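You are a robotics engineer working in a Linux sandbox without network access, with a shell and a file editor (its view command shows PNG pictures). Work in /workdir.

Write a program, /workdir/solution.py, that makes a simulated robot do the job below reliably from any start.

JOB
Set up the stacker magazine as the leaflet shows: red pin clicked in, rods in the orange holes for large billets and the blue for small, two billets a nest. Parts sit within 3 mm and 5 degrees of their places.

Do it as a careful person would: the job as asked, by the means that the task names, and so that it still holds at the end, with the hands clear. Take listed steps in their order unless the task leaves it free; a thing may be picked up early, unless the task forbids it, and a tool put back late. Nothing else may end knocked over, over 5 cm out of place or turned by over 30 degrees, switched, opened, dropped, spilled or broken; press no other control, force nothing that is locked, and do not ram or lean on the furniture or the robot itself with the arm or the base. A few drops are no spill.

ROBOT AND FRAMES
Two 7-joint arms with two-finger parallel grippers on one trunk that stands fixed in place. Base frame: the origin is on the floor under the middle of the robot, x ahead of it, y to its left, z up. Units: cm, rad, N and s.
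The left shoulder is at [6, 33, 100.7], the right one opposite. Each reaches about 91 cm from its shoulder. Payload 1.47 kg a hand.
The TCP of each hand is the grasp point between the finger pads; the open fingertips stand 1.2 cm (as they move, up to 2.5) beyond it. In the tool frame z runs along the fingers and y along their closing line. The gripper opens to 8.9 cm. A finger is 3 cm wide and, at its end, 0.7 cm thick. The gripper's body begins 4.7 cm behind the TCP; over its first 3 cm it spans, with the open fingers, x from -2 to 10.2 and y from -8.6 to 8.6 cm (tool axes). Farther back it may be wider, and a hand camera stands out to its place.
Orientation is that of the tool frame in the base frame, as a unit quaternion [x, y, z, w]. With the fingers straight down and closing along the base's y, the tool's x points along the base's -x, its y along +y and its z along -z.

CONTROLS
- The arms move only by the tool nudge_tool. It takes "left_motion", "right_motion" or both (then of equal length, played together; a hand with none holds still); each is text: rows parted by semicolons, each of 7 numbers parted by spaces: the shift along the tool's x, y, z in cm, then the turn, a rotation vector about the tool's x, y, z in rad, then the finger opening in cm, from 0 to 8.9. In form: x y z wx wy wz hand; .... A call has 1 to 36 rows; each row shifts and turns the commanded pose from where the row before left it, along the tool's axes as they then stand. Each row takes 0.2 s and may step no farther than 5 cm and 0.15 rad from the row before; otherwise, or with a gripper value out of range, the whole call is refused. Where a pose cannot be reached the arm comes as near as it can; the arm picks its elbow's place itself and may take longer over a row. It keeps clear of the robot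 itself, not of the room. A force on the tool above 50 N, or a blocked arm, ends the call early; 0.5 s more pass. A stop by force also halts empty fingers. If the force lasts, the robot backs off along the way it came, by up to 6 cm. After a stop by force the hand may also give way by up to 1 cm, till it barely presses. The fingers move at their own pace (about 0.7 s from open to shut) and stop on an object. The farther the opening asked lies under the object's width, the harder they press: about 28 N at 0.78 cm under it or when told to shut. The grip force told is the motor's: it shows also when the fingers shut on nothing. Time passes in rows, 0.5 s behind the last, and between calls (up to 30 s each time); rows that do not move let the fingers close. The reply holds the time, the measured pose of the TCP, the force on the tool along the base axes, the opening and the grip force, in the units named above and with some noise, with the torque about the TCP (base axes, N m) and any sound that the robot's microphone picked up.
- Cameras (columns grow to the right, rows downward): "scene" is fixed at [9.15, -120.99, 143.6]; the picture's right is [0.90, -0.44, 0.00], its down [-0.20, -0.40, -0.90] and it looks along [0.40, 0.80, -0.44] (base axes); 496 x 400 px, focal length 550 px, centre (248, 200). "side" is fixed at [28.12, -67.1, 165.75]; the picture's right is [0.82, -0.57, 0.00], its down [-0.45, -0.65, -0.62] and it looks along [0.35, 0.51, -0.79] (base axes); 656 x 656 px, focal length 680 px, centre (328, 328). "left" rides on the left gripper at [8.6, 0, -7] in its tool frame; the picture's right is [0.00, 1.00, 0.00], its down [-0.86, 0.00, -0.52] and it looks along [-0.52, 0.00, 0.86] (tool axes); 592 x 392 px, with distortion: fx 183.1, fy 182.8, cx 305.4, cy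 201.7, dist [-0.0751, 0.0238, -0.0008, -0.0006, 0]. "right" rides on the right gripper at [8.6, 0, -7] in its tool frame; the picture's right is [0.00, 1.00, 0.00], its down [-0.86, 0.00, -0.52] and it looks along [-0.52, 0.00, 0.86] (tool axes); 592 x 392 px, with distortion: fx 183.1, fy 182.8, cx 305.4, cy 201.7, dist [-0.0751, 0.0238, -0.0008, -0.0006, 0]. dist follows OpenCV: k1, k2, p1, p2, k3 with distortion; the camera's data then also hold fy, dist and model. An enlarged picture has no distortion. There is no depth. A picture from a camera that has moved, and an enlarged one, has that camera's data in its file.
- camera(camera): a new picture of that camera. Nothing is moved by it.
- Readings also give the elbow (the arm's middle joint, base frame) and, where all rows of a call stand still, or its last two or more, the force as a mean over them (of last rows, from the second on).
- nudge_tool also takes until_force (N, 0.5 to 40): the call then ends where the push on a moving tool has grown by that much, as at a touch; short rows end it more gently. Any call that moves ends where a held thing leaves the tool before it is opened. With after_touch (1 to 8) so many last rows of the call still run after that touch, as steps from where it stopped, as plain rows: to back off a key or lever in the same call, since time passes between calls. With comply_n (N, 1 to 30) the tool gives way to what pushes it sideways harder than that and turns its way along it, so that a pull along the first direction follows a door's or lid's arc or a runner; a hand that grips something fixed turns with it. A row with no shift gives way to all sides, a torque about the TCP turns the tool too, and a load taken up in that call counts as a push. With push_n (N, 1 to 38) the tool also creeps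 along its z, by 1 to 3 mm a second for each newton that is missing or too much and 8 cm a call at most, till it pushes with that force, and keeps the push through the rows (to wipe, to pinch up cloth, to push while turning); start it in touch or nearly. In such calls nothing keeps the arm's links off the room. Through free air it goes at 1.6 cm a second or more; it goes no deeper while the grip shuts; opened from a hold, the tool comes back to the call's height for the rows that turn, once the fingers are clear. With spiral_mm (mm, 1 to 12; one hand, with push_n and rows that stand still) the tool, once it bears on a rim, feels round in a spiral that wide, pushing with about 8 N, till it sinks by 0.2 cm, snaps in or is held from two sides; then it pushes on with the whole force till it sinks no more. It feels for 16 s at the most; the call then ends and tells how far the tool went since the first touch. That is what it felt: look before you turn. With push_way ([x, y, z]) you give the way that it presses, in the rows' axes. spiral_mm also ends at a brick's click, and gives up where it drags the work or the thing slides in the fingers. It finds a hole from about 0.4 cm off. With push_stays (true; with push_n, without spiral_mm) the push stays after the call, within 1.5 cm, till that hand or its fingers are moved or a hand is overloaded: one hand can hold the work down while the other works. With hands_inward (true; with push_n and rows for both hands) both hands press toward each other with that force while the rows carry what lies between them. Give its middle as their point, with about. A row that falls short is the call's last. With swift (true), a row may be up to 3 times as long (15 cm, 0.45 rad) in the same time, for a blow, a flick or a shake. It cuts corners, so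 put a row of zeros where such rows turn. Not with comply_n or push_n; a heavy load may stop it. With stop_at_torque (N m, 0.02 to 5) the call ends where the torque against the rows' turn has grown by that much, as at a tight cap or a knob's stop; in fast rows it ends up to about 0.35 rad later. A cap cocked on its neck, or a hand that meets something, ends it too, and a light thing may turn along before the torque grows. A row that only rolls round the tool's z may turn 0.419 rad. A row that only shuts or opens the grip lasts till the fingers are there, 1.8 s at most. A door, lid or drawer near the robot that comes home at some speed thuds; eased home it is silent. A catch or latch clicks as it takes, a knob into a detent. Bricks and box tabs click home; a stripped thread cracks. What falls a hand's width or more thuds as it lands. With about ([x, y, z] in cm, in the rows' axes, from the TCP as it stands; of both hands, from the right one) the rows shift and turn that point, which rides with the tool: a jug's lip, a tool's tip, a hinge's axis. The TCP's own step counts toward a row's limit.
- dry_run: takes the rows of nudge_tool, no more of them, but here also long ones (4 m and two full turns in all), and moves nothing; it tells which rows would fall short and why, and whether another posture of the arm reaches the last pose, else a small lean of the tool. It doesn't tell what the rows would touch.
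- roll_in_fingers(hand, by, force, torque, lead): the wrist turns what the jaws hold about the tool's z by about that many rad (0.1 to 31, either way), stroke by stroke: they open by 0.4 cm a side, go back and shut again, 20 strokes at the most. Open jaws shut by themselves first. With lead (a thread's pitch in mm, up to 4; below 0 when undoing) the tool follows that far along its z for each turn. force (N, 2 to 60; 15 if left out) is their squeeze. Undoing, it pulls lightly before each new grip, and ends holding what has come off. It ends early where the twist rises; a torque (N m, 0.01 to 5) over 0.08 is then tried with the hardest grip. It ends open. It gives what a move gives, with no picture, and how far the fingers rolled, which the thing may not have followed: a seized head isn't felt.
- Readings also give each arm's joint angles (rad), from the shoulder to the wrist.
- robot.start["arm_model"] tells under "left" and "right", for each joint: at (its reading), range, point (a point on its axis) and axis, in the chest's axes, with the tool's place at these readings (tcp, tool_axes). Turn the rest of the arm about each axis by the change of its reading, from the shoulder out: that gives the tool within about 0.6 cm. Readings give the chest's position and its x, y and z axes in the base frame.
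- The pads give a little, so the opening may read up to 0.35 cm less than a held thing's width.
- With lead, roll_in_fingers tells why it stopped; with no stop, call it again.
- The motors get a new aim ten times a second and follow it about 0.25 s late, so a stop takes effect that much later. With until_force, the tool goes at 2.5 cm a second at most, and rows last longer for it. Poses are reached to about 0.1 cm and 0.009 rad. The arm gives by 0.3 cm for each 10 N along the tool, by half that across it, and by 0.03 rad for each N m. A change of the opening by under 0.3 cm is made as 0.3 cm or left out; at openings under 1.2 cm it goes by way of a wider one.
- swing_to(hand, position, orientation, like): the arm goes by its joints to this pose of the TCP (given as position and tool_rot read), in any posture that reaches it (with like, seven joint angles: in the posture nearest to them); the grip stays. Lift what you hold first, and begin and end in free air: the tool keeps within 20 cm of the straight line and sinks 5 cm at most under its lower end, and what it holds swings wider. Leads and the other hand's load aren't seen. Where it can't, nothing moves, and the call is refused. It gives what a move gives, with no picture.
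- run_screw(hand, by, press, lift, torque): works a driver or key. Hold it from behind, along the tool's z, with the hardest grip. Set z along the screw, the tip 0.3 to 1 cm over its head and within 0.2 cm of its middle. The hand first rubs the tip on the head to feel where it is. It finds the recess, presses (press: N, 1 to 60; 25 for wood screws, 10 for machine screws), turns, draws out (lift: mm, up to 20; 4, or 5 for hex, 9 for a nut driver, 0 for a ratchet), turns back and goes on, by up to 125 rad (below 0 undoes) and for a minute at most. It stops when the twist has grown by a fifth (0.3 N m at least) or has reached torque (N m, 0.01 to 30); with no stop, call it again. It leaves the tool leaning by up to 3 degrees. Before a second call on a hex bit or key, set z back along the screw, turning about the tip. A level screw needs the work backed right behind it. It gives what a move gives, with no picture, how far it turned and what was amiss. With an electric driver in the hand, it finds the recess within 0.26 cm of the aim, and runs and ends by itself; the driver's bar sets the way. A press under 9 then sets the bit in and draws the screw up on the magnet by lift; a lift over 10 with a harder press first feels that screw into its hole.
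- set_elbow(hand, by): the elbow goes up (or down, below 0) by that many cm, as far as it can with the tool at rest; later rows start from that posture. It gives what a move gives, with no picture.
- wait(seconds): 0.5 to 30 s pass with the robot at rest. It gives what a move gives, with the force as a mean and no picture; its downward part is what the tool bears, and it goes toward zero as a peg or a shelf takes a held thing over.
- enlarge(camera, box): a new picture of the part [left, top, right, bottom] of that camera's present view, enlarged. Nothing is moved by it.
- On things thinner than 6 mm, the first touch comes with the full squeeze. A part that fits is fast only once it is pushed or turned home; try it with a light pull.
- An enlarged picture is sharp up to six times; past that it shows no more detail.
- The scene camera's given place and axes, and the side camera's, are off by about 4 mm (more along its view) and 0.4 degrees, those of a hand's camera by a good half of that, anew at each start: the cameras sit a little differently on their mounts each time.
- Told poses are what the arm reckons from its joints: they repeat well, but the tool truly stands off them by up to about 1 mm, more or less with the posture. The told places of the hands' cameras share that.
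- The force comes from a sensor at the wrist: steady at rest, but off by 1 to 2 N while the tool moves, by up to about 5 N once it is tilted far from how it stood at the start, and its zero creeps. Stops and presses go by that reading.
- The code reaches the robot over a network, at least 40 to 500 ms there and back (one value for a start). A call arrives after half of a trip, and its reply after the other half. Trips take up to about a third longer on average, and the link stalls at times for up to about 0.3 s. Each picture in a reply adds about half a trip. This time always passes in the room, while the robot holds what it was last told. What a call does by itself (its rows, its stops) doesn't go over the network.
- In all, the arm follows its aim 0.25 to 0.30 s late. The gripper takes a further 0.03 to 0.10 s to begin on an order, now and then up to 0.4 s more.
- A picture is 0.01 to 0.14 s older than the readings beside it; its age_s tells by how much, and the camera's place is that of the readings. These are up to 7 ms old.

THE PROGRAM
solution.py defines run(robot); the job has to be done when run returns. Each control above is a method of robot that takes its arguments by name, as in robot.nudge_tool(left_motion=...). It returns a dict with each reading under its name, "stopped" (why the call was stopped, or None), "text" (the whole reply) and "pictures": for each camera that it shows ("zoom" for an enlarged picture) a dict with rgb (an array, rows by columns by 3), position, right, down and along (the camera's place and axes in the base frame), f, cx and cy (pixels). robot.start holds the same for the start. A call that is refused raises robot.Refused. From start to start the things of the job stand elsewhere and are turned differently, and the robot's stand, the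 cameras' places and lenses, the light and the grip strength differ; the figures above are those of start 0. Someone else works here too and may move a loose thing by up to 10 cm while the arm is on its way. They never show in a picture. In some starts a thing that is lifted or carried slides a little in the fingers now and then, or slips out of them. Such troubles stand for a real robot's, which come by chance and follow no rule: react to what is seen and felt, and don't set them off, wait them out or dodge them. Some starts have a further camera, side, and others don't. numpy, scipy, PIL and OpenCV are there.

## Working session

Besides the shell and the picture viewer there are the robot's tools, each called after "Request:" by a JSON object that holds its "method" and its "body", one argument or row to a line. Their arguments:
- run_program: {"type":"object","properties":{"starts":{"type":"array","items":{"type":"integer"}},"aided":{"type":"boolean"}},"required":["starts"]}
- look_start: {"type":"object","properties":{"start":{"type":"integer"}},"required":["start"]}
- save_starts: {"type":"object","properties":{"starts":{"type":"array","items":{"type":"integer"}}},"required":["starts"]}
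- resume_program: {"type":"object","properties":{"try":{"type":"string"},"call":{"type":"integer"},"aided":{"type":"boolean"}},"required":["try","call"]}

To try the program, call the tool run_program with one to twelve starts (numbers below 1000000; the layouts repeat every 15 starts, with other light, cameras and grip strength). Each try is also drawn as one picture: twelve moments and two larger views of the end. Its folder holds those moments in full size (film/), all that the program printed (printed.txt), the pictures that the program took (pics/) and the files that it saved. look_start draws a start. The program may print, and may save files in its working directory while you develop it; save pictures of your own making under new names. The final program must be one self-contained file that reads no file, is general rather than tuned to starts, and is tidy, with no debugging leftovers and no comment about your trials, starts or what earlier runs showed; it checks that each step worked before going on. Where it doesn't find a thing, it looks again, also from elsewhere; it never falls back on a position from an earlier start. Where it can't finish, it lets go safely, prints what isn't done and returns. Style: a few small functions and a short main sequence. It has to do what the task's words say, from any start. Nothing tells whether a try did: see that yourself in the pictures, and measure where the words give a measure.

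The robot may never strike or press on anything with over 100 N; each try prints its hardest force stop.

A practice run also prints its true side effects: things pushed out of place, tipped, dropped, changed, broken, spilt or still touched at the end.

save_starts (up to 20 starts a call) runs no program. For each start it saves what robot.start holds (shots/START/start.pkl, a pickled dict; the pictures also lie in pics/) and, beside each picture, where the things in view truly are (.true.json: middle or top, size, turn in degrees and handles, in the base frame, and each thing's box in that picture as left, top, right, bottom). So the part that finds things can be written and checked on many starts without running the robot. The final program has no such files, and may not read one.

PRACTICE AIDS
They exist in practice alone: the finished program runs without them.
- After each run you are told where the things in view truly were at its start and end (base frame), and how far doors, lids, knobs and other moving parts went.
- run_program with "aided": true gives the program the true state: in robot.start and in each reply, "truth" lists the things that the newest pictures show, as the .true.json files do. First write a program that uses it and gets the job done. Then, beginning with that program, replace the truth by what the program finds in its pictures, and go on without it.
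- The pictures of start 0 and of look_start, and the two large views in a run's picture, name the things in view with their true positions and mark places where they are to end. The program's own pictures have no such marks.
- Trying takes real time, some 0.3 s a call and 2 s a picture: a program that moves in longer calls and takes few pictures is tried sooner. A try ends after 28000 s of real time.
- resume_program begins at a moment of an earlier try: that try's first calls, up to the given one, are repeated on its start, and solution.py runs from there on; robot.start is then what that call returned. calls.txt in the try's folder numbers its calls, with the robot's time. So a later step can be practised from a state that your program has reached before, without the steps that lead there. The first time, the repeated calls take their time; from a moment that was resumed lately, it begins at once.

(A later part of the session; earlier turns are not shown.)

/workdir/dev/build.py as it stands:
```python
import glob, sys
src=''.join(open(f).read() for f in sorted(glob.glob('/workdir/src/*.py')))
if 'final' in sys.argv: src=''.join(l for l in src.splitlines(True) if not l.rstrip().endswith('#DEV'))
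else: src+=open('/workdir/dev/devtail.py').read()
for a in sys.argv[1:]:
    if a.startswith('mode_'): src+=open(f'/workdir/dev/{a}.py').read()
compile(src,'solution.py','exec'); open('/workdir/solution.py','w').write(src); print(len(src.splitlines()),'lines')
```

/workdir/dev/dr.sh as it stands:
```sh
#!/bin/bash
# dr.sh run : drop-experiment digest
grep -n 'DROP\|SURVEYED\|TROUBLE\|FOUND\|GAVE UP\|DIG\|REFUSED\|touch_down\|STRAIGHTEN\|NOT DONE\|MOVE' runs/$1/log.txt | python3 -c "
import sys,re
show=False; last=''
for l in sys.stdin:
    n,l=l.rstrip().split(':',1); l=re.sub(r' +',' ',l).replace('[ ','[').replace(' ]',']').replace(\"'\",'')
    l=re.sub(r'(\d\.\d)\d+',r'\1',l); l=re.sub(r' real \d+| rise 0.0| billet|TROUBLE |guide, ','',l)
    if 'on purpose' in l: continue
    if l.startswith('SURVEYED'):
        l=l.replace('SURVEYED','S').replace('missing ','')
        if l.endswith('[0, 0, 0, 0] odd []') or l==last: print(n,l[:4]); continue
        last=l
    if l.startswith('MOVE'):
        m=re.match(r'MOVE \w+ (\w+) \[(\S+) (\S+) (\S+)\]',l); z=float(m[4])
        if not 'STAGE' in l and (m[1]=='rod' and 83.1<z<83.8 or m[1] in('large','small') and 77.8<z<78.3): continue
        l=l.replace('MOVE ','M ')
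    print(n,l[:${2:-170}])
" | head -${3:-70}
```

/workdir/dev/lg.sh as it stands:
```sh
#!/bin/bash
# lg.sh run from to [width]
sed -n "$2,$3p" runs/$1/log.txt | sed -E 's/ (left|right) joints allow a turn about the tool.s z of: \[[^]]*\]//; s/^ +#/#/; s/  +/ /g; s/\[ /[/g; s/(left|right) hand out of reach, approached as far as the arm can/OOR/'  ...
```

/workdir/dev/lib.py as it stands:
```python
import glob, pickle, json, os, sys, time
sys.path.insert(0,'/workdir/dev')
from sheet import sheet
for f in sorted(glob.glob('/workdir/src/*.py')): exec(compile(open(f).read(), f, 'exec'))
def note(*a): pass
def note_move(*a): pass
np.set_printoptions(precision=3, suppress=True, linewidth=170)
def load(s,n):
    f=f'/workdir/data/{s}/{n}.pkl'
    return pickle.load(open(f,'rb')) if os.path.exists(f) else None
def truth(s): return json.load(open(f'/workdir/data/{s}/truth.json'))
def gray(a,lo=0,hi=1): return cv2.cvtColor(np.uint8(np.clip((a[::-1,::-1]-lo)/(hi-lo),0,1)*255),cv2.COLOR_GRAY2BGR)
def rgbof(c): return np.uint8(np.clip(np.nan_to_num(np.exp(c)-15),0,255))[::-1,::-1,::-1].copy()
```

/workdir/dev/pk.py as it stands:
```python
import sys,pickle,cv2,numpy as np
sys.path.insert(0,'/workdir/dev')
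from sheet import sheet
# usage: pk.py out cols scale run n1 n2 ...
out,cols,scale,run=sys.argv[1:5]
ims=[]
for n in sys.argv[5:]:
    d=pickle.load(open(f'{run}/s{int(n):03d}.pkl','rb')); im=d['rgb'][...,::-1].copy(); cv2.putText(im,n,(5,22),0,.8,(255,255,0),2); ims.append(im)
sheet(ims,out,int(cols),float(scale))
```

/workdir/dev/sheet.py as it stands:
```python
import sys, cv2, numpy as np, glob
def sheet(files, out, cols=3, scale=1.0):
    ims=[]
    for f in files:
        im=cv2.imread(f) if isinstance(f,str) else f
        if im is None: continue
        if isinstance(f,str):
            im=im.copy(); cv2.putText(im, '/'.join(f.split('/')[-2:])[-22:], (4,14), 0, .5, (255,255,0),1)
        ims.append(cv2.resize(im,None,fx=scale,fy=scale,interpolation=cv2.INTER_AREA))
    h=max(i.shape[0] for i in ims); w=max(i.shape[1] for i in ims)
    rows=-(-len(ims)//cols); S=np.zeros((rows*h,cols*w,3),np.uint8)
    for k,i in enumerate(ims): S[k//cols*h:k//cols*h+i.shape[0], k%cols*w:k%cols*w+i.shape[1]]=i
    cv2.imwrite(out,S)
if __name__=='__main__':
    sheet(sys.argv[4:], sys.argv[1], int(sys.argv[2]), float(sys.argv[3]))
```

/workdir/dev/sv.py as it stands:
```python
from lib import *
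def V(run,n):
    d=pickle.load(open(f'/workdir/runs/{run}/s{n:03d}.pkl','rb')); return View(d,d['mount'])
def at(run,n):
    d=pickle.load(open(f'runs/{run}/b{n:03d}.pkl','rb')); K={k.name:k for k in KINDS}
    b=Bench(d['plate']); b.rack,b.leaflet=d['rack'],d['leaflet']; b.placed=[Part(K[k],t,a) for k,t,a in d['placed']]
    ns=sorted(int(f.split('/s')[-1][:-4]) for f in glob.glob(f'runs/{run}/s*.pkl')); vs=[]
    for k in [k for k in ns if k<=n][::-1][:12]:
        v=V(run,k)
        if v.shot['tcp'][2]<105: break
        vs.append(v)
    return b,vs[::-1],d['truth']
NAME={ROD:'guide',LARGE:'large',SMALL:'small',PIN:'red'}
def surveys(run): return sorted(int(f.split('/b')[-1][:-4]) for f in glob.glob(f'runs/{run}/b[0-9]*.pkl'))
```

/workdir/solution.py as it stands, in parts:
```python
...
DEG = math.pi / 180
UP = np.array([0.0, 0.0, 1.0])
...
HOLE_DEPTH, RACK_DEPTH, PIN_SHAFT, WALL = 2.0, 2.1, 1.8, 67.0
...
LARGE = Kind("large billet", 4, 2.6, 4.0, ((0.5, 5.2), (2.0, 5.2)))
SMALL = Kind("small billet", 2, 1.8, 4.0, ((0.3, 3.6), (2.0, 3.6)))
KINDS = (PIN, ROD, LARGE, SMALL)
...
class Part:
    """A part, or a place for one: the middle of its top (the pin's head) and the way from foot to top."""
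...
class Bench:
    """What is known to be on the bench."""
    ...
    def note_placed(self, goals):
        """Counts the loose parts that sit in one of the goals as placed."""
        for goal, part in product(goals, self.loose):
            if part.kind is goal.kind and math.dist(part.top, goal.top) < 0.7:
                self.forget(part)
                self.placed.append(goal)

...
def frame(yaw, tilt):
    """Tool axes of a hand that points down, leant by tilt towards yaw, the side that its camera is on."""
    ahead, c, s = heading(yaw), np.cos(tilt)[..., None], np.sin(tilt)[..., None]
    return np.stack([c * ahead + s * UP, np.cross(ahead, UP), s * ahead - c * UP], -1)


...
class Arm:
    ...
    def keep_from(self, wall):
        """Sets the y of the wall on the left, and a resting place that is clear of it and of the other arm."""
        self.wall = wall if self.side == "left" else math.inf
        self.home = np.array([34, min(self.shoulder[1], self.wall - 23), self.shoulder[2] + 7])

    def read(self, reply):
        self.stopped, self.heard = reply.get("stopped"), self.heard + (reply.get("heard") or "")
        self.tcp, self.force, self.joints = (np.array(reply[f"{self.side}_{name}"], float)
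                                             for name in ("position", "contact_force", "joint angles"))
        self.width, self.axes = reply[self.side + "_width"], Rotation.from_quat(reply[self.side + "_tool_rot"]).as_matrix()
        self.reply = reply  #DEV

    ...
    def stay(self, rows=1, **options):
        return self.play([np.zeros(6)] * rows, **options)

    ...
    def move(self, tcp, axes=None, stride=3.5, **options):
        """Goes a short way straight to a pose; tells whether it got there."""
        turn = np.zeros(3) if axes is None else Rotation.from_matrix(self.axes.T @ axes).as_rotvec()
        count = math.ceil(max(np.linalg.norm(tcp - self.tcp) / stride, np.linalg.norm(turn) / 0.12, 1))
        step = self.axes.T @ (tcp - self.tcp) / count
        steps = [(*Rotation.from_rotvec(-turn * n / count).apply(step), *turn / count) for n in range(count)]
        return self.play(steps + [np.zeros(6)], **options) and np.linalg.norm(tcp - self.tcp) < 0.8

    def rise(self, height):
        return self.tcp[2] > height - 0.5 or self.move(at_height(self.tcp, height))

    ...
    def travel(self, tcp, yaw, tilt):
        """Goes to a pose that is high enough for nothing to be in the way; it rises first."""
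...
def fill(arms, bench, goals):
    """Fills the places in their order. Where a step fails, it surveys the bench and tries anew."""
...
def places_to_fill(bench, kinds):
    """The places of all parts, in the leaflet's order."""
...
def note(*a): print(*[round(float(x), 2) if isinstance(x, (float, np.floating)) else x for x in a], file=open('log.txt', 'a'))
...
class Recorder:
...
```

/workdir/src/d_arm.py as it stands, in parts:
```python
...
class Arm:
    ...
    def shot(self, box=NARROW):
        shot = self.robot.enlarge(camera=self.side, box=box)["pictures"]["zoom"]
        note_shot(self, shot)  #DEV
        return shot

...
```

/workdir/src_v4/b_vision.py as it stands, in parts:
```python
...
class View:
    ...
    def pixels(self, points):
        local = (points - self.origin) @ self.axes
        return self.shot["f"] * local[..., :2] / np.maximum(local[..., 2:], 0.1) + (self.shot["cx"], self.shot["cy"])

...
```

```bash
cd /workdir && sed -i 's/touch_down\\|//' dev/dr.sh; for s in 70 71 72; do echo == $s; bash dev/dr.sh 025_start$s 150 60 | grep -v "^[0-9]* S 12 *$"; done; grep -h touch_down runs/025*/log.txt | sed -E 's/stopped in row ([0-9]+).*\[/r\1 [/' | awk '{$1="";print}' | tr '\n' ';' | cut -c1-1500
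```

```text
== 70
63 S 8 
72 M left pin [79.2 33.1 75.2] y-48 t20 w 1.0 -> [55.8 -6.1 75.2] y-135 t20 cost 6.0 STAGE
91 M left pin [56.1 -6.3 75.2] y-135 t-15 w 2.4 -> [66.1 -2.7 80.0] y-30 t75 cost 6.8
188 DROP rod at [71.8 26.9 94.8]
229 FOUND rod 0.9 [78.8 26.4 77.1] b158 e0
231 S 12 [0, 0, 0, 0] odd [([78.7, 26.4, 77.2], b-21, 90)]
234 M left rod [74.6 28.1 77.1] y134 t-25 w 1.2 -> [71.9 -0.3 84.2] y-23 t65 cost 12.9
242 a rod was lost in lifting
283 FOUND rod 0.9 [76.5 26.6 77.1] b132 e0
285 S 12 [0, 0, 0, 0] odd [([76.4, 26.7, 77.2], b-48, 90)]
288 M left rod [73.5 30.0 77.1] y132 t-15 w 1.2 -> [71.9 -0.3 84.2] y-30 t75 cost 11.0
323 DROP rod at [72.3 11.2 94.9]
364 FOUND rod 0.8 [61.8 13.9 74.6] b-149 e0
366 S 12 [0, 0, 0, 0] odd [([61.8, 14.0, 74.6], b210, 90)]
370 M left rod [57.9 11.6 74.6] y-149 t-25 w 1.2 -> [68.6 2.9 84.2] y-23 t65 cost 6.9
429 DROP rod at [67.7 9.1 94.7]
470 FOUND rod 0.8 [73.0 14.5 74.6] b-166 e0
472 S 12 [0, 0, 0, 0] odd [([73.1, 14.5, 74.6], b15, 90)]
477 M left rod [68.7 13.4 74.6] y14 t45 w 1.2 -> [57.4 -4.0 74.6] y-90 t45 cost 5.8 STAGE
497 M right rod [57.4 -4.0 74.6] y90 t-15 w 1.2 -> [73.7 -10.3 84.2] y15 t75 cost 5.8
617 DROP rod at [66.9 3.8 94.9]
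660 FOUND rod 0.9 [70.7 -1.3 77.8] b138 e0
662 S 12 [0, 0, 0, 0] odd [([70.7, -1.2, 77.8], b139, 90)]
663 DIG [70.7 -1.3 77.8] [array([68.6, 2.9, 84.2])]
669 M left rod [68.7 2.8 84.2] y-23 t30 w 1.2 -> [76.9 28.4 83.4] y-0 t30 cost -4.5
690 M right rod [67.3 1.6 77.8] y150 t-25 w 1.2 -> [63.1 28.4 83.4] y45 t65 cost 11.2
800 DROP rod at [67.7 -5.8 94.8]
839 FOUND rod 0.9 [64.9 -10.6 77.8] b-104 e0
841 S 12 [0, 0, 0, 0] odd [([65.0, -10.7, 77.8], b76, 90)]
843 M right rod [63.8 -15.0 77.8] y-104 t-25 w 1.2 -> [68.6 -20.0 84.2] y15 t65 cost 10.0
877 DROP large at [66.7 -20.6 91.0]
919 S 12 [0, 0, 1, 0] odd []
958 DROP small at [74.0 -36.0 91.0]
1013 the right hand was stopped on its way
1150 no large is in reach
1185 no large is in reach
1217 no large is in reach
1250 no large is in reach
1282 no large is in reach
1283 NOT DONE no large is in reach
== 71
50 S 4 
60 M right pin [62.6 11.6 75.1] y156 t-15 w 2.4 -> [66.2 -2.7 79.9] y-0 t75 cost 13.9
137 a rod was lost in lifting
178 FOUND rod 0.9 [79.4 26.6 77.0] b-138 e0
180 S 12 [0, 0, 0, 0] odd [([79.5, 26.7, 77.2], b41, 90)]
184 M left rod [82.8 29.6 77.0] y42 t30 w 1.2 -> [60.6 -19.6 74.5] y-45 t30 cost 6.5 STAGE
204 M right rod [60.6 -19.6 74.5] y-45 t-15 w 1.2 -> [72.0 6.3 84.1] y7 t75 cost 5.9
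292 DROP rod at [72.0 18.3 94.7]
334 FOUND rod 0.9 [71.0 12.1 74.5] b149 e0
336 S 12 [0, 0, 0, 0] odd [([71.1, 12.2, 74.6], b149, 90)]
398 DROP rod at [69.8 -4.8 94.6]
439 FOUND rod 0.9 [67.1 -6.1 77.7] b-140 e0
440 FOUND rod 0.9 [71.0 12.2 74.5] b150 e0
442 S 12 [0, 0, 0, 0] odd [([71.1, 12.2, 74.6], b149, 90), ([67.1, -6.2, 77.8], b41, 90)]
447 M left rod [63.7 -9.0 77.7] y-152 t-25 w 1.2 -> [70.2 -6.7 84.1] y-23 t65 cost 11.4
512 DROP rod at [73.0 -14.7 94.7]
555 FOUND rod 0.9 [74.7 -19.4 77.7] b-81 e0
556 FOUND rod 0.9 [71.0 12.2 74.5] b150 e0
558 S 12 [0, 0, 0, 0] odd [([74.7, -19.4, 77.8], b-81, 90), ([71.1, 12.2, 74.6], b149, 90)]
561 M right rod [75.4 -23.8 77.7] y-93 t-25 w 1.2 -> [75.2 -20.0 84.1] y7 t65 cost 11.4
647 M left rod [74.8 9.9 74.5] y-18 t30 w 1.2 -> [60.6 -19.6 74.5] y-45 t30 cost 9.0 STAGE
667 M right rod [60.6 -19.6 74.5] y-45 t-15 w 1.2 -> [68.6 -20.0 84.1] y15 t75 cost 5.8
703 DROP large at [71.4 -29.5 90.9]
722 S 4 
763 DROP small at [69.4 -13.8 90.9]
780 S 4 
816 a large was lost in lifting
832 S 4 
893 DROP small at [70.0 -8.8 90.9]
931 S 12 [0, 0, 0, 1] odd []
932 no small is in reach
967 no small is in reach
1003 no small is in reach
1038 no small is in reach
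1074 no small is in reach
1075 NOT DONE no small is in reach
== 72
63 S 8 
71 M left pin [66.2 47.9 75.4] y42 t-15 w 2.4 -> [66.3 7.1 80.2] y-23 t75 cost 6.2
119 DROP rod at [75.5 22.1 95.0]
160 FOUND rod 0.7 [73.8 25.8 74.8] b-180 e0
162 S 12 [0, 0, 0, 0] odd [([73.7, 26.0, 74.6], b180, 90)]
222 DROP rod at [74.5 21.1 94.9]
263 FOUND rod 0.9 [71.3 23.9 74.8] b-170 e0
264 FOUND rod 0.8 [73.8 25.7 74.8] b-178 e0
266 S 12 [0, 0, 0, 0] odd [([73.7, 25.9, 74.6], b1, 90), ([71.2, 23.9, 74.6], b9, 90)]
303 DROP rod at [71. 28.7 94.9]
344 FOUND rod 0.9 [71.4 23.1 74.8] b-171 e0
345 FOUND rod 0.7 [73.8 25.9 74.8] b-180 e0
346 FOUND rod 0.6 [75.4 19.9 74.8] b172 e0
348 S 12 [0, 0, 0, 0] odd [([71.5, 20.2, 74.8], b179, 93), ([73.7, 26.2, 74.6], b180, 90), ([71.3, 23.3, 74.6], b9, 90)]
385 DROP rod at [72.4 20.1 94.9]
426 FOUND rod 0.9 [71.3 23.1 74.8] b-170 e0
427 FOUND rod 0.8 [76.6 21.5 77.1] b89 e-34
428 FOUND rod 0.7 [73.8 25.9 74.8] b-180 e0
429 FOUND rod 0.7 [75.2 21.5 80.9] b115 e29
431 S 12 [0, 0, 0, 0] odd [([71.5, 20.2, 74.8], b179, 93), ([76.5, 21.5, 76.7], b158, 120), ([73.6, 26.2, 74.6], b180, 90), ([71.3, 23.3, 74.6], b9, 90)]
435 M left rod [66.9 22.3 74.8] y10 t30 w 1.2 -> [54.4 4.6 74.8] y-45 t30 cost 12.2 STAGE
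451 M left rod [73.5 25.1 83.1] y-65 t30 w 1.2 -> [54.4 8.6 74.8] y-45 t59 rise 0.5 cost 5.9 STAGE
456 the fingers missed a rod
497 FOUND rod 0.8 [71.8 20.0 75.7] b-178 e-3
498 FOUND rod 0.8 [76.7 21.6 77.1] b89 e-33
499 FOUND rod 0.8 [57.5 1.3 74.8] b136 e0
500 FOUND rod 0.7 [73.8 25.9 74.8] b-179 e0
502 S 12 [0, 0, 0, 0] odd [([71.6, 20.1, 74.8], b179, 93), ([76.5, 21.5, 76.7], b158, 120), ([73.6, 26.2, 74.6], b180, 90), ([57.5, 1.6, 74.6], b-45, 90)]
506 M left rod [76.6 17.8 79.6] y-79 t55 w 1.2 -> [60.7 -5.7 74.8] y-45 t22 rise 0.5 cost 8.9 STAGE
523 M right rod [54.3 4.5 74.8] y136 t-25 w 1.2 -> [73.8 3.1 84.4] y30 t65 cost 8.5
549 M right rod [60.7 -5.7 74.8] y-45 t-15 w 1.2 -> [73.8 -0.4 84.4] y7 t75 cost 6.0
589 DROP rod at [68.7 16.6 95.1]
631 FOUND rod 0.8 [71.7 20.0 74.8] b180 e0
632 FOUND rod 0.7 [53.9 24.1 74.8] b-159 e0
633 FOUND rod 0.7 [73.7 26. 74.8] b180 e0
635 S 12 [0, 0, 0, 0] odd [([53.9, 24.3, 74.6], b202, 90), ([71.6, 20.1, 74.8], b179, 93), ([73.6, 26.2, 74.6], b180, 90)]
639 M left rod [49.7 22.5 74.8] y-159 t-25 w 1.2 -> [70.3 3.1 84.4] y-23 t65 cost 7.6
733 no rod is in reach
771 FOUND rod 0.8 [71.7 19.7 74.8] b-179 e0
772 FOUND rod 0.7 [73.8 25.9 74.8] b-179 e0
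774 S 12 [0, 0, 0, 0] odd [([71.6, 20.1, 74.8], b179, 93), ([73.6, 26.2, 74.6], b180, 90)]
775 no rod is in reach
810 FOUND rod 0.8 [71.7 19.6 74.8] b-179 e0
811 FOUND rod 0.7 [73.8 26.0 74.8] b180 e0
814 no rod is in reach
850 FOUND rod 0.8 [71.8 20.0 74.8] b-180 e0
851 FOUND rod 0.7 [73.7 25.9 74.8] b-180 e0
854 no rod is in reach
889 FOUND rod 0.8 [71.7 19.9 74.8] b-180 e0
890 FOUND rod 0.7 [73.8 25.9 74.8] b-179 e0
893 no rod is in reach
894 NOT DONE no rod is in reach
 r6 [ 0.03 -0.02 -0.29] -0.0; r6 [ 0.08 -0.07 -0.33] -0.0; r7 [ 0.02 0. -0.35] 0.03; r6 [ 0.01 0.01 -0.36] -0.0; r5 [ 0.05 0.03 -0.19] -0.0; r6 [ 0.03 -0.04 -0.32] -0.0; r6 [ 0. -0.02 -0.25] -0.0; r5 [ 0.02 0.04 -0.28] -0.0; r5 [ 0. -0.07 -0.26] 0.02; r6 [ 0.03 0.03 -0.25] -0.0; None [ 0.01 -0.02 -0.7 ] -0.0; r6 [ 0.05 0.03 -0.21] -0.0; r6 [ 0. -0.08 -0.28] -0.0; r6 [-0.01 -0.09 -0.33] -0.0; r7 [ 0.04 0. -0.31] 0.03; r6 [ 0.02 0. -0.37] -0.0; r6 [ 0.02 -0.04 -0.39] -0.0; r7 [ 0.02 0.03 -0.24] 0.03; r6 [-0.01 0.03 -0.25] -0.0; r6 [ 0.01 -0.04 -0.29] -0.0; r7 [-0.02 0.02 -0.41] -0.0; r5 [ 0.03 0. -0.27] -0.0; r6 [ 0.01 0.05 -0.22] -0.0; r6 [ 0.02 0. -0.33] -0.0; r3 [-0.01 0. -0.07] -0.0; r4 [ 0.03 0. -0.22] -0.0; r6 [ 0.01 -0.03 -0.24] -0.0; r5 [ 0.01 0. -0.24] -0.0; r3 [ 0.04 0. -0.04] -0.0; r5 [ 0.03 0.04 -0.18] -0.0; r5 [ 0. -0.02 -0.13] -0.0; r6 [ 0.02 0.01 -0.32] -0.0; r6 [ 0.12 0. -0.36] -0.0; r6 [ 0.03 -0.03 -0.46] -0.0;
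```

```bash
cd /workdir && bash dev/lg.sh 025_start68 618 623 170; bash dev/lg.sh 025_start69 771 775 170;  bash dev/lg.sh 025_start69 822 827 170; echo; bash dev/lg.sh 025_start69 333 337 260;  bash dev/lg.sh 025_start69 386 389 200; echo; bash dev/lg.sh 025_start70 1006 1016 240; echo; bash dev/lg.sh 025_start68 366 386 200
```

```text
#461 t867 l [33.95 25.7 107.69] y0 t0 w2.12/2.1 F [0. 0. 0.] {'swing': 0.01} E33
#462 t868 r [51.68 -24.78 99.35] y-9 t20 w8.88/8.9 F [-0. 1. -0.] {'swing': 0.03} E-34
#463 t870 r [69.54 -16.73 91.02] y-0 t40 w8.88/8.9 F [-0. 1. 0.] {'swing': 0.01} E-26
#464 shot right
 circle [70.26 -16.74 84.2 ] off [-0.75 -1.22] r 0.493 of 0.60 score 0.86 share 1.00 False
TROUBLE a rod is not where it was
#565 t1350 l [69.71 -6.62 91.04] y-0 t30 w2.11/2.1 F [-1. -0. 0.] {'swing': 0.01} E18
#566 t1351 l [69.65 -6.69 91.09] y-0 t30 w4.74/4.7 F [-1. -0. 0.] E18
#567 shot left
 circle [70.2 -6.69 84.25] off [-0.21 -1.15] r 0.485 of 0.60 score 0.83 share 1.00 False
TROUBLE a rod is not where it was
#600 t1440 l [42.89 23.22 103.65] y4 t7 w8.90/8.9 F [-1. -1. 0.] {'swing': 0.01} E35
#601 t1441 l [51.84 13.2 99.45] y5 t14 w8.90/8.9 F [-1. -0. -0.] {'swing': 0.01} E31
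#602 t1444 l [69.7 -6.64 91.07] y-0 t30 w8.90/8.9 F [-1. -1. 0.] {'swing': 0.02} E18
#603 shot left
 circle [70.2 -6.69 84.25] off [-0.2 -1.14] r 0.483 of 0.60 score 0.83 share 1.00 False
TROUBLE a rod is not where it was

MOVE left rod [81.7 14.07 74.65] y6 t30 w 1.2 -> [60.66 -11.62 74.65] y-45 t30 rise 0.0 cost 7.36 STAGE real 880
#249 t574 l [80.11 14.11 81.16] y7 t30 w2.69/2.7 F [-0. -1. 0.] {'until_force': 8} E24
#250 t577 l [80.16 14.01 78.25] y6 t30 w2.72/2.7 F [-1. -0. 0.] {'until_force': 6} E24 stopped in row 3 (left hand): the force on the tool changed by as much as was asked
#251 t579 l [80.12 14.08 91.09] y7 t30 w2.69/2.7 F [-0. -0. -0.] E25
TROUBLE the fingers missed a rod
#287 t676 l [80.29 14.13 80.95] y6 t20 w2.62/2.7 F [-0. -0. -0.] {'until_force': 8} E25
#288 t678 l [80.33 14.15 78.27] y6 t20 w2.62/2.7 F [-2. -0. 0.] {'until_force': 6} E25 stopped in row 3 (left hand): the force on the tool changed by as much as was asked
#289 t680 l [80.21 14.05 91.09] y6 t20 w2.62/2.7 F [-0. -0. -0.] E25
TROUBLE the fingers missed a rod

#758 t1444 r [53.19 -10.75 82.73] y22 t30 w5.80/5.8 F [1. 1. 0.] {'until_force': 8} E-28
#759 shot right
 circle [53.66 -10.56 78.06] off [-0.01 0.01] r 1.772 of 1.80 score 0.90 share 0.95 True
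#760 t1447 r [53.12 -10.79 78.71] y22 t30 w5.80/5.8 F [1. 0. 0.] {'until_force': 6} E-25
#761 t1448 r [53.12 -10.78 78.72] y22 t30 w3.53/2.7 F [1. 1. 0.] E-25
#762 t1450 r [53.05 -10.77 91.03] y22 t30 w3.53/2.7 F [1. 0. -1.] E-31
#763 t1451 r [57.42 -9.75 91.54] y18 t30 w2.66/2.7 F [2. 1. -1.] {'swing': 0.62} E-30 heard: thud stopped (right hand): the held thing left the tool
TROUBLE the right hand was stopped on its way
#764 t1452 r [57.2 -9.85 94.66] y18 t30 w2.66/2.7 F [1. 1. -0.] E-30
#765 t1454 r [62. -22.41 106.56] y-0 t30 w2.66/2.7 F [1. 0. -0.] {'swing': 0.01} E-32
#766 t1457 r [62.01 -22.55 106.7 ] y-0 t30 w8.86/8.9 F [1. 1. -0.] E-32

#272 t522 l [70.38 3.11 77.01] y-142 t-15 w2.69/2.7 F [-0. -1. 0.] {'until_force': 6} E19
#273 t523 l [70.38 3.09 76.76] y-142 t-15 w2.69/2.7 F [-1. -0. 0.] {'until_force': 3} E19 stopped in row 6 (left hand): the force on the tool changed by as much as was asked
 touch_down stopped in row 6 (left hand): the force on the tool changed by as much as was asked; the commanded pose now lies on the row's line, as far along as the tool got [0. -0.02 -0.25] -0.0
#274 t524 l [70.38 3.08 76.77] y-142 t-15 w2.69/2.7 F [-1. -1. 0.] E19
#275 t525 l [70.29 2.57 76.91] y-142 t-15 w1.20/0.3 F [-0. -5. 0.] E19 HELD [-1.3 -0.06 2.74] tilt 90
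#276 t528 l [70.5 3.1 94.74] y-142 t-15 w1.20/0.3 F [0. -0. -1.] E20 HELD [-0.54 -0.02 3.81] tilt 54
#277 t529 l [69.63 0.93 94.72] y-120 t-5 w1.20/0.3 F [0. -0. -0.] {'swing': 0.01} E24 HELD [-0.54 -0.09 3.81] tilt 49
#278 t530 l [68.66 -1.41 94.79] y-85 t22 w1.20/0.3 F [0. 0. -1.] {'swing': 0.01} E24 HELD [-0.54 -0.05 3.76] tilt 39
#279 t533 l [66.79 -5.85 94.71] y-30 t75 w1.20/0.3 F [1. 0. -1.] {'swing': 0.02} E20
#280 t533 l [66.79 -5.85 94.81] y-30 t75 w1.20/0.3 F [0. 0. -1.] E20
#281 shot left
 aim: held off (tool) [0. 0. 0.] drift [-0.09 -0.06 0. ]
#282 t535 l [66.75 -5.95 94.77] y-31 t75 w1.20/0.3 F [0. 0. 0.] E20
#283 t540 l [66.72 -5.89 84.8 ] y-30 t75 w1.20/0.3 F [0. -0. -0.] {'until_force': 8} E18
#284 t542 l [66.69 -5.95 82. ] y-30 t76 w1.20/0.3 F [-1. 1. 3.] {'until_force': 8} E17
 put: short by [-0.01 -0.03 -0.08]
#285 t543 l [66.66 -5.96 81.65] y-30 t75 w2.12/2.1 F [1. 0. 0.] E17
#286 t544 l [66.67 -5.96 91.02] y-30 t75 w2.12/2.1 F [-0. 0. 0.] E19
#287 shot left
 circle [68.78 -7.02 84.2 ] off [-0.56 -0.58] r 0.518 of 0.60 score 0.26 share 0.65 False
TROUBLE a rod does not sit in its place
```

```bash
cd /workdir && cat > dev/t30.py <<'E'
from sv import *
run,n=sys.argv[1],int(sys.argv[2]); c=np.array(list(map(float,sys.argv[3:6])))
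b,vs,T=at(run,n); row=[]
for v in vs:
    px=v.pixels(c); im=v.shot['rgb'][...,::-1]
    if 60<px[0]<im.shape[1]-60 and 60<px[1]<im.shape[0]-60:
        row.append(cv2.resize(cv2.getRectSubPix(np.ascontiguousarray(im),(200,200),tuple(map(float,px))),(400,400),interpolation=cv2.INTER_CUBIC))
cv2.imwrite('tmp/o.png',np.hstack(row[:4])); print(b.plate,b.rack)
E
ls runs/025_start69/b*.pkl | head -4; python dev/t30.py 025_start69 282 78 14 75
```

```text
runs/025_start69/b048.pkl
runs/025_start69/b1016.pkl
runs/025_start69/b1045.pkl
runs/025_start69/b1075.pklTraceback (most recent call last):
  File "/workdir/dev/t30.py", line 3, in <module>
    b,vs,T=at(run,n); row=[]
           ~~^^^^^^^
  File "/workdir/dev/sv.py", line 5, in at
    d=pickle.load(open(f'runs/{run}/b{n:03d}.pkl','rb')); K={k.name:k for k in KINDS}
                  ~~~~^^^^^^^^^^^^^^^^^^^^^^^^^^^^^^^^^
FileNotFoundError: [Errno 2] No such file or directory: 'runs/025_start69/b282.pkl'
```

```bash
cd /workdir && ls runs/025_start69/b*.pkl | sort -V | head -6 | tr '\n' ' '; n=$(ls runs/025_start69/b*.pkl | sort -V | sed -n 4p | sed 's/.*\/b//;s/.pkl//'); python dev/t30.py 025_start69 $((10#$n)) 78 14 75
```

```text
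runs/025_start69/b048.pkl runs/025_start69/b131.pkl runs/025_start69/b188.pkl runs/025_start69/b283.pkl runs/025_start69/b320.pkl runs/025_start69/b357.pkl [71.982 -8.488 77.247 -0.003] [69.982 24.012 76.547  0.   ]
```

View /workdir/tmp/o.png

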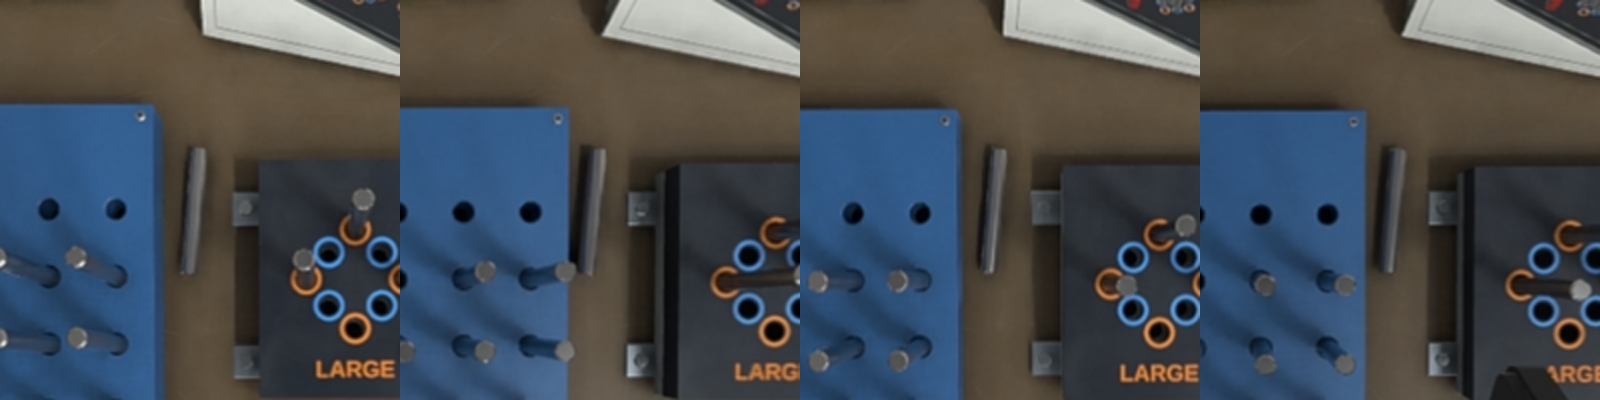

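```bash
cd /workdir && sed -n '244,252p' runs/025_start69/calls.txt | cut -c1-150; cat > dev/mkresume.py <<'E'
"""mkresume.py run n [script]: dev build that goes on from the survey that ended at call n"""
import sys,pickle,glob,subprocess,os
run,n=sys.argv[1],int(sys.argv[2])
d=pickle.load(open(f'runs/{run}/b{n:03d}.pkl','rb')); d.pop('truth'); d['mounts']={}
for f in sorted(glob.glob(f'runs/{run}/s*.pkl'),key=lambda f:-int(f.split('/s')[-1][:-4])):
    s=pickle.load(open(f,'rb')); d['mounts'].setdefault(s['side'],s['mount'])
    if len(d['mounts'])==2: break
subprocess.run([sys.executable,'dev/build.py'])
import numpy as np
def plain(x):
    if isinstance(x,np.ndarray): return x.tolist()
    if isinstance(x,dict): return {k:plain(v) for k,v in x.items()}
    if isinstance(x,(list,tuple)): return [plain(v) for v in x]
    return x
body=open(sys.argv[3]).read() if len(sys.argv)>3 else '''
    try: fill(arms, bench, goals)
    except Trouble as t: note('NOT DONE', t)
'''
open('solution.py','a').write('''
_R = %r
def run(robot):
    robot = Recorder(robot); arms = [Arm(robot, "left"), Arm(robot, "right")]; K = {k.name: k for k in KINDS}
    bench = Bench(np.array(_R['plate'])); bench.rack, bench.leaflet = np.array(_R['rack']), tuple(map(np.array, _R['leaflet']))
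    bench.loose = [Part(K[k], np.array(t), np.array(a)) for k, t, a in _R['placed'] + _R['loose']]
    for a in arms: a.mount = np.array(_R['mounts'][a.side]); a.keep_from(bench.plate[1] + WALL); a.opening = a.width
    goals = list(places_to_fill(bench, [LARGE, SMALL, LARGE])); bench.note_placed(goals)
''' % plain(d) + body)
E
cat > tmp/probe.py <<'E'
    arm=arms[0]
    for opening,yaw,y in ((2.7,6,14.1),(2.7,-5,14.1),(2.0,-5,14.1)):
        axes=frame(yaw*DEG,30*DEG); arm.travel(np.array([80.1,y,91]),yaw*DEG,30*DEG); arm.opening=opening
        arm.move(np.array([80.1,y,79.2]),axes,until_force=8); f0=arm.force
        for i in range(12):
            arm.move(arm.tcp-.25*UP); arm.stay(2)
            note('PROBE',arm.tcp,arm.force-f0,arm.reply['left_moment'])
            if np.linalg.norm(arm.force-f0)>4: break
        arm.shot(); arm.rise(91)
E
python dev/mkresume.py 025_start69 283 tmp/probe.py
```

```text
244 558.3 s nudge_tool
245 560.1 s nudge_tool
246 560.6 s enlarge
247 567.7 s swing_to
248 569.2 s nudge_tool
249 574.4 s nudge_tool
250 577.1 s nudge_tool
251 579.1 s nudge_tool
252 580.7 s nudge_tool
1411 lines
```

Request:
{"method": "resume_program", "body": {
  "try": "025_start69",
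  "call": 283,
  "aided": true
}}

```text
start 69: the program ran to its end; ended at 735 s after 62 calls; force stops 0; side effects: none; picture: runs/026_start69/film.png
truly, at the start (base frame, cm): guide rod middle [63.1, 28.6, 78.9], turned -90.0 degrees; guide rod middle [63.1, 24.0, 78.9], turned -90.0 degrees; guide rod middle [63.1, 19.4, 78.9], turned -90.0 degrees; guide rod middle [67.7, 28.6, 78.9], turned -90.0 degrees; guide rod middle [67.7, 24.0, 78.9], turned -90.0 degrees; guide rod middle [67.7, 19.4, 78.9], turned -90.0 degrees; guide rod middle [72.3, 28.6, 78.9], turned -90.0 degrees; guide rod middle [72.3, 24.0, 78.9], turned -90.0 degrees; guide rod middle [72.3, 19.4, 78.9], turned -90.0 degrees; guide rod middle [76.9, 28.6, 78.9], turned -90.0 degrees; guide rod middle [76.9, 24.0, 78.9], turned -90.0 degrees; guide rod middle [76.9, 19.4, 78.9], turned -90.0 degrees; large billet middle [75.9, -41.3, 76.0], turned 119.0 degrees; small billet middle [77.7, -59.9, 76.0], turned 115.0 degrees; large billet middle [55.6, -35.3, 76.0], turned 175.0 degrees; large billet middle [85.3, -40.3, 76.0], turned 75.0 degrees
truly, at the end (base frame, cm): guide rod middle [63.1, 28.6, 78.9], turned -90.0 degrees; guide rod middle [63.1, 24.0, 78.9], turned -90.0 degrees; guide rod middle [63.1, 19.4, 78.9], turned -90.0 degrees; guide rod middle [67.7, 28.6, 78.9], turned -90.0 degrees; guide rod middle [67.7, 24.0, 78.9], turned -90.0 degrees; guide rod middle [67.7, 19.4, 78.9], turned -90.0 degrees; guide rod middle [72.0, 6.3, 79.7], turned 18.0 degrees; guide rod middle [72.3, 24.0, 78.9], turned -90.0 degrees; guide rod middle [72.3, 19.4, 78.9], turned -90.0 degrees; guide rod middle [77.2, 14.3, 74.6], turned 85.0 degrees;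 guide rod middle [75.3, 3.0, 79.7], turned -97.0 degrees; guide rod middle [72.0, -0.3, 79.7], turned -112.0 degrees; large billet middle [75.9, -41.3, 76.0], turned 119.0 degrees; small billet middle [77.7, -59.9, 76.0], turned 115.0 degrees; large billet middle [55.6, -35.3, 76.0], turned 175.0 degrees; large billet middle [85.3, -40.3, 76.0], turned 75.0 degrees
```

```bash
cd /workdir && grep "PROBE\|shot" runs/026_start69/log.txt; ls runs/026_start69/*.pkl | tr '\n' ' '; python dev/pk.py tmp/o.png 3 0.6 026_start69 $(ls runs/026_start69/s*.pkl | sed 's/.*\/s//;s/.pkl//' | sed 's/^0*//' | tr '\n' ' ')
```

```text
PROBE [80.14 14.11 79.06] [-0.2 -0.3 -0.1] [0.03, -0.1, 0.02]
PROBE [80.12 14.09 78.8 ] [-0.1 -0.5  0. ] [0.05, -0.07, 0.04]
PROBE [80.15 14.12 78.48] [-0.1 -0.5  0. ] [0.06, -0.09, 0.04]
PROBE [80.12 14.11 78.27] [-0.1 -0.4  0.4] [0.05, -0.14, 0.03]
PROBE [80.13 14.09 78.26] [-2.3  0.1  3.7] [0.15, -0.09, 0.09]
      #14 shot left
PROBE [80.12 14.11 78.93] [-0.2  0.3 -0.4] [0.02, -0.13, 0.02]
PROBE [80.12 14.09 78.71] [-0.3  0.3  0. ] [0.01, -0.12, 0.01]
PROBE [80.14 14.11 78.49] [-0.3  0.3 -0.1] [0.02, -0.11, 0.03]
PROBE [80.17 14.1  78.18] [-0.4 -0.4 -0.2] [0.02, -0.1, 0.03]
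PROBE [80.16 14.08 78.  ] [ 0.2 -0.8  0.3] [0.05, -0.1, 0.03]
PROBE [80.16 14.07 77.67] [-1.2 -2.  -1.3] [-0.03, -0.11, 0.05]
PROBE [80.16 14.07 77.66] [-0.3 -2.2  1.3] [0.03, -0.12, 0.02]
PROBE [80.13 14.06 77.39] [-0.1 -2.5  1.7] [0.08, -0.06, 0.04]
PROBE [80.1  14.04 77.02] [-0.3 -2.9  1.1] [0.09, -0.11, 0.07]
PROBE [80.13 14.03 76.93] [-1.7 -2.8  3. ] [0.08, -0.03, 0.08]
      #38 shot left
PROBE [80.11 14.12 78.95] [-0.1  0.1  0. ] [0.06, -0.08, 0.04]
PROBE [80.09 14.13 78.71] [-0.1 -0.1  0.1] [0.09, -0.07, 0.06]
PROBE [80.11 14.12 78.39] [-0.6 -0.1  0.2] [0.09, -0.13, 0.06]
PROBE [80.1  14.12 78.2 ] [-0.2  0.2  0.1] [0.04, -0.09, 0.03]
PROBE [80.09 14.13 77.89] [-0.2  0.1 -0.1] [0.06, -0.1, 0.03]
PROBE [80.09 14.13 77.69] [-0.4  0.2  0.1] [0.05, -0.12, 0.03]
PROBE [80.12 14.11 77.39] [-0.5  0.1 -0.1] [0.05, -0.14, 0.04]
PROBE [80.11 14.12 77.19] [-0.4 -0.1  0. ] [0.08, -0.12, 0.05]
PROBE [80.14 14.12 76.93] [-0.2 -0.3  1.1] [0.09, -0.15, 0.06]
PROBE [80.14 14.12 76.92] [-2.4  0.4  4.4] [0.1, -0.07, 0.06]
      #61 shot left
runs/026_start69/s014.pkl runs/026_start69/s038.pkl runs/026_start69/s061.pkl Traceback (most recent call last):
  File "/workdir/dev/pk.py", line 8, in <module>
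    d=pickle.load(open(f'{run}/s{int(n):03d}.pkl','rb')); im=d['rgb'][...,::-1].copy(); cv2.putText(im,n,(5,22),0,.8,(255,255,0),2); ims.append(im)
                  ~~~~^^^^^^^^^^^^^^^^^^^^^^^^^^^^^^^^^
FileNotFoundError: [Errno 2] No such file or directory: '026_start69/s014.pkl'
```

View /workdir/tmp/o.png

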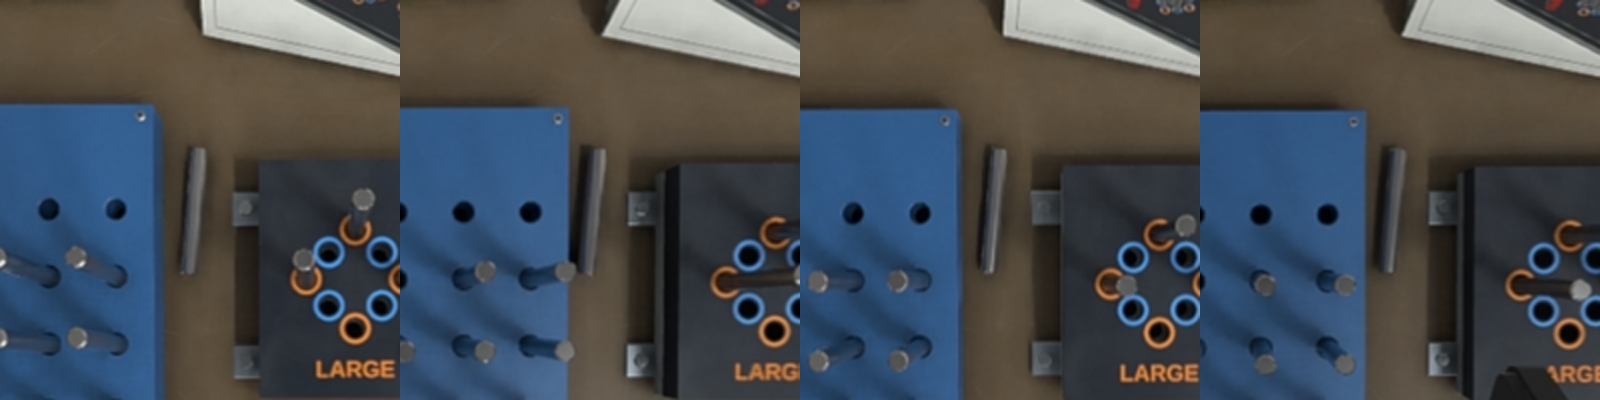

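```bash
cd /workdir && cat > dev/slips.py <<'E'
import re,glob,sys,math
tot={}
for f in sorted(glob.glob('runs/0[2-9]*/log.txt')):
    L=open(f).read().split('\n'); kind=None
    for i,l in enumerate(L):
        if l.startswith('MOVE'): kind=l.split()[2]; g=None; tot[kind]=tot.get(kind,0)+1
        m=re.search(r'#(\d+) t(\d+) \w \[ *(\S+) +(\S+) +([\d.]+) *\].* w([\d.]+)/([\d.]+)',l)
        if m and kind:
            p=[float(m[k]) for k in (3,4,5)]
            if g is None and float(m[6])>float(m[7])+.4: g=(int(m[2]),p)
            if 'left the tool' in l and g and not L[i+1].startswith('DROP'):
                print(f.split('/')[1],kind,'dt',int(m[2])-g[0],'up %.0f side %.0f'%(p[2]-g[1][2],math.dist(p[:2],g[1][:2])),[round(x) for x in p])
print(tot)
E
python dev/slips.py
```

```text
020_start38 pin dt 2 up 14 side 0 [54, 12, 91]
021_start49 rod dt 2 up 11 side 0 [76, 29, 94]
021_start49 rod dt 2 up 10 side 0 [76, 29, 94]
021_start49 rod dt 78 up 11 side 9 [72, 20, 95]
022_start52 rod dt 2 up 11 side 0 [72, 44, 94]
022_start56 rod dt 7 up 12 side 41 [71, -16, 95]
022_start57 rod dt 3 up 12 side 15 [73, 19, 95]
023_start52 rod dt 1 up 12 side 0 [72, 44, 95]
023_start52 rod dt 1 up 11 side 0 [63, 44, 95]
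023_start52 large dt 4 up 12 side 34 [71, 20, 91]
023_start52 large dt 1 up 13 side 0 [78, -39, 91]
023_start52 small dt 1 up 12 side 0 [70, -22, 91]
023_start56 small dt 2 up 12 side 0 [60, -11, 91]
023_start57 large dt 2 up 13 side 0 [75, -25, 91]
023_start58 large dt 1 up 13 side 0 [55, -40, 91]
024_start60 pin dt 6 up 14 side 45 [57, -9, 91]
024_start60 rod dt 1 up 11 side 0 [62, 29, 95]
024_start61 pin dt 5 up 14 side 31 [66, 8, 91]
024_start61 rod dt 1 up 6 side 0 [72, 13, 83]
024_start61 rod dt 24 up 7 side 11 [66, 2, 84]
024_start61 rod dt 4 up 12 side 17 [69, 7, 95]
024_start61 rod dt 2 up 14 side 0 [78, -16, 95]
024_start61 large dt 5 up 5 side 0 [54, -19, 84]
024_start62 rod dt 1 up 11 side 0 [72, 34, 95]
024_start62 large dt 2 up 12 side 0 [69, -30, 91]
024_start63 rod dt 26 up 4 side 4 [71, -8, 85]
024_start63 rod dt 27 up 4 side 4 [71, -8, 85]
024_start63 rod dt 16 up 4 side 23 [68, -10, 85]
024_start63 rod dt 2 up 7 side 0 [66, -12, 88]
024_start64 rod dt 1 up 11 side 0 [76, 29, 95]
025_start67 rod dt 2 up 11 side 0 [72, 44, 95]
025_start70 rod dt 1 up 13 side 0 [75, 28, 92]
025_start70 small dt 3 up 13 side 4 [57, -10, 92]
025_start71 rod dt 2 up 11 side 0 [76, 24, 95]
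025_start71 large dt 1 up 12 side 0 [61, -38, 91]
{'pin': 54, 'rod': 442, 'large': 111, 'small': 47}
```

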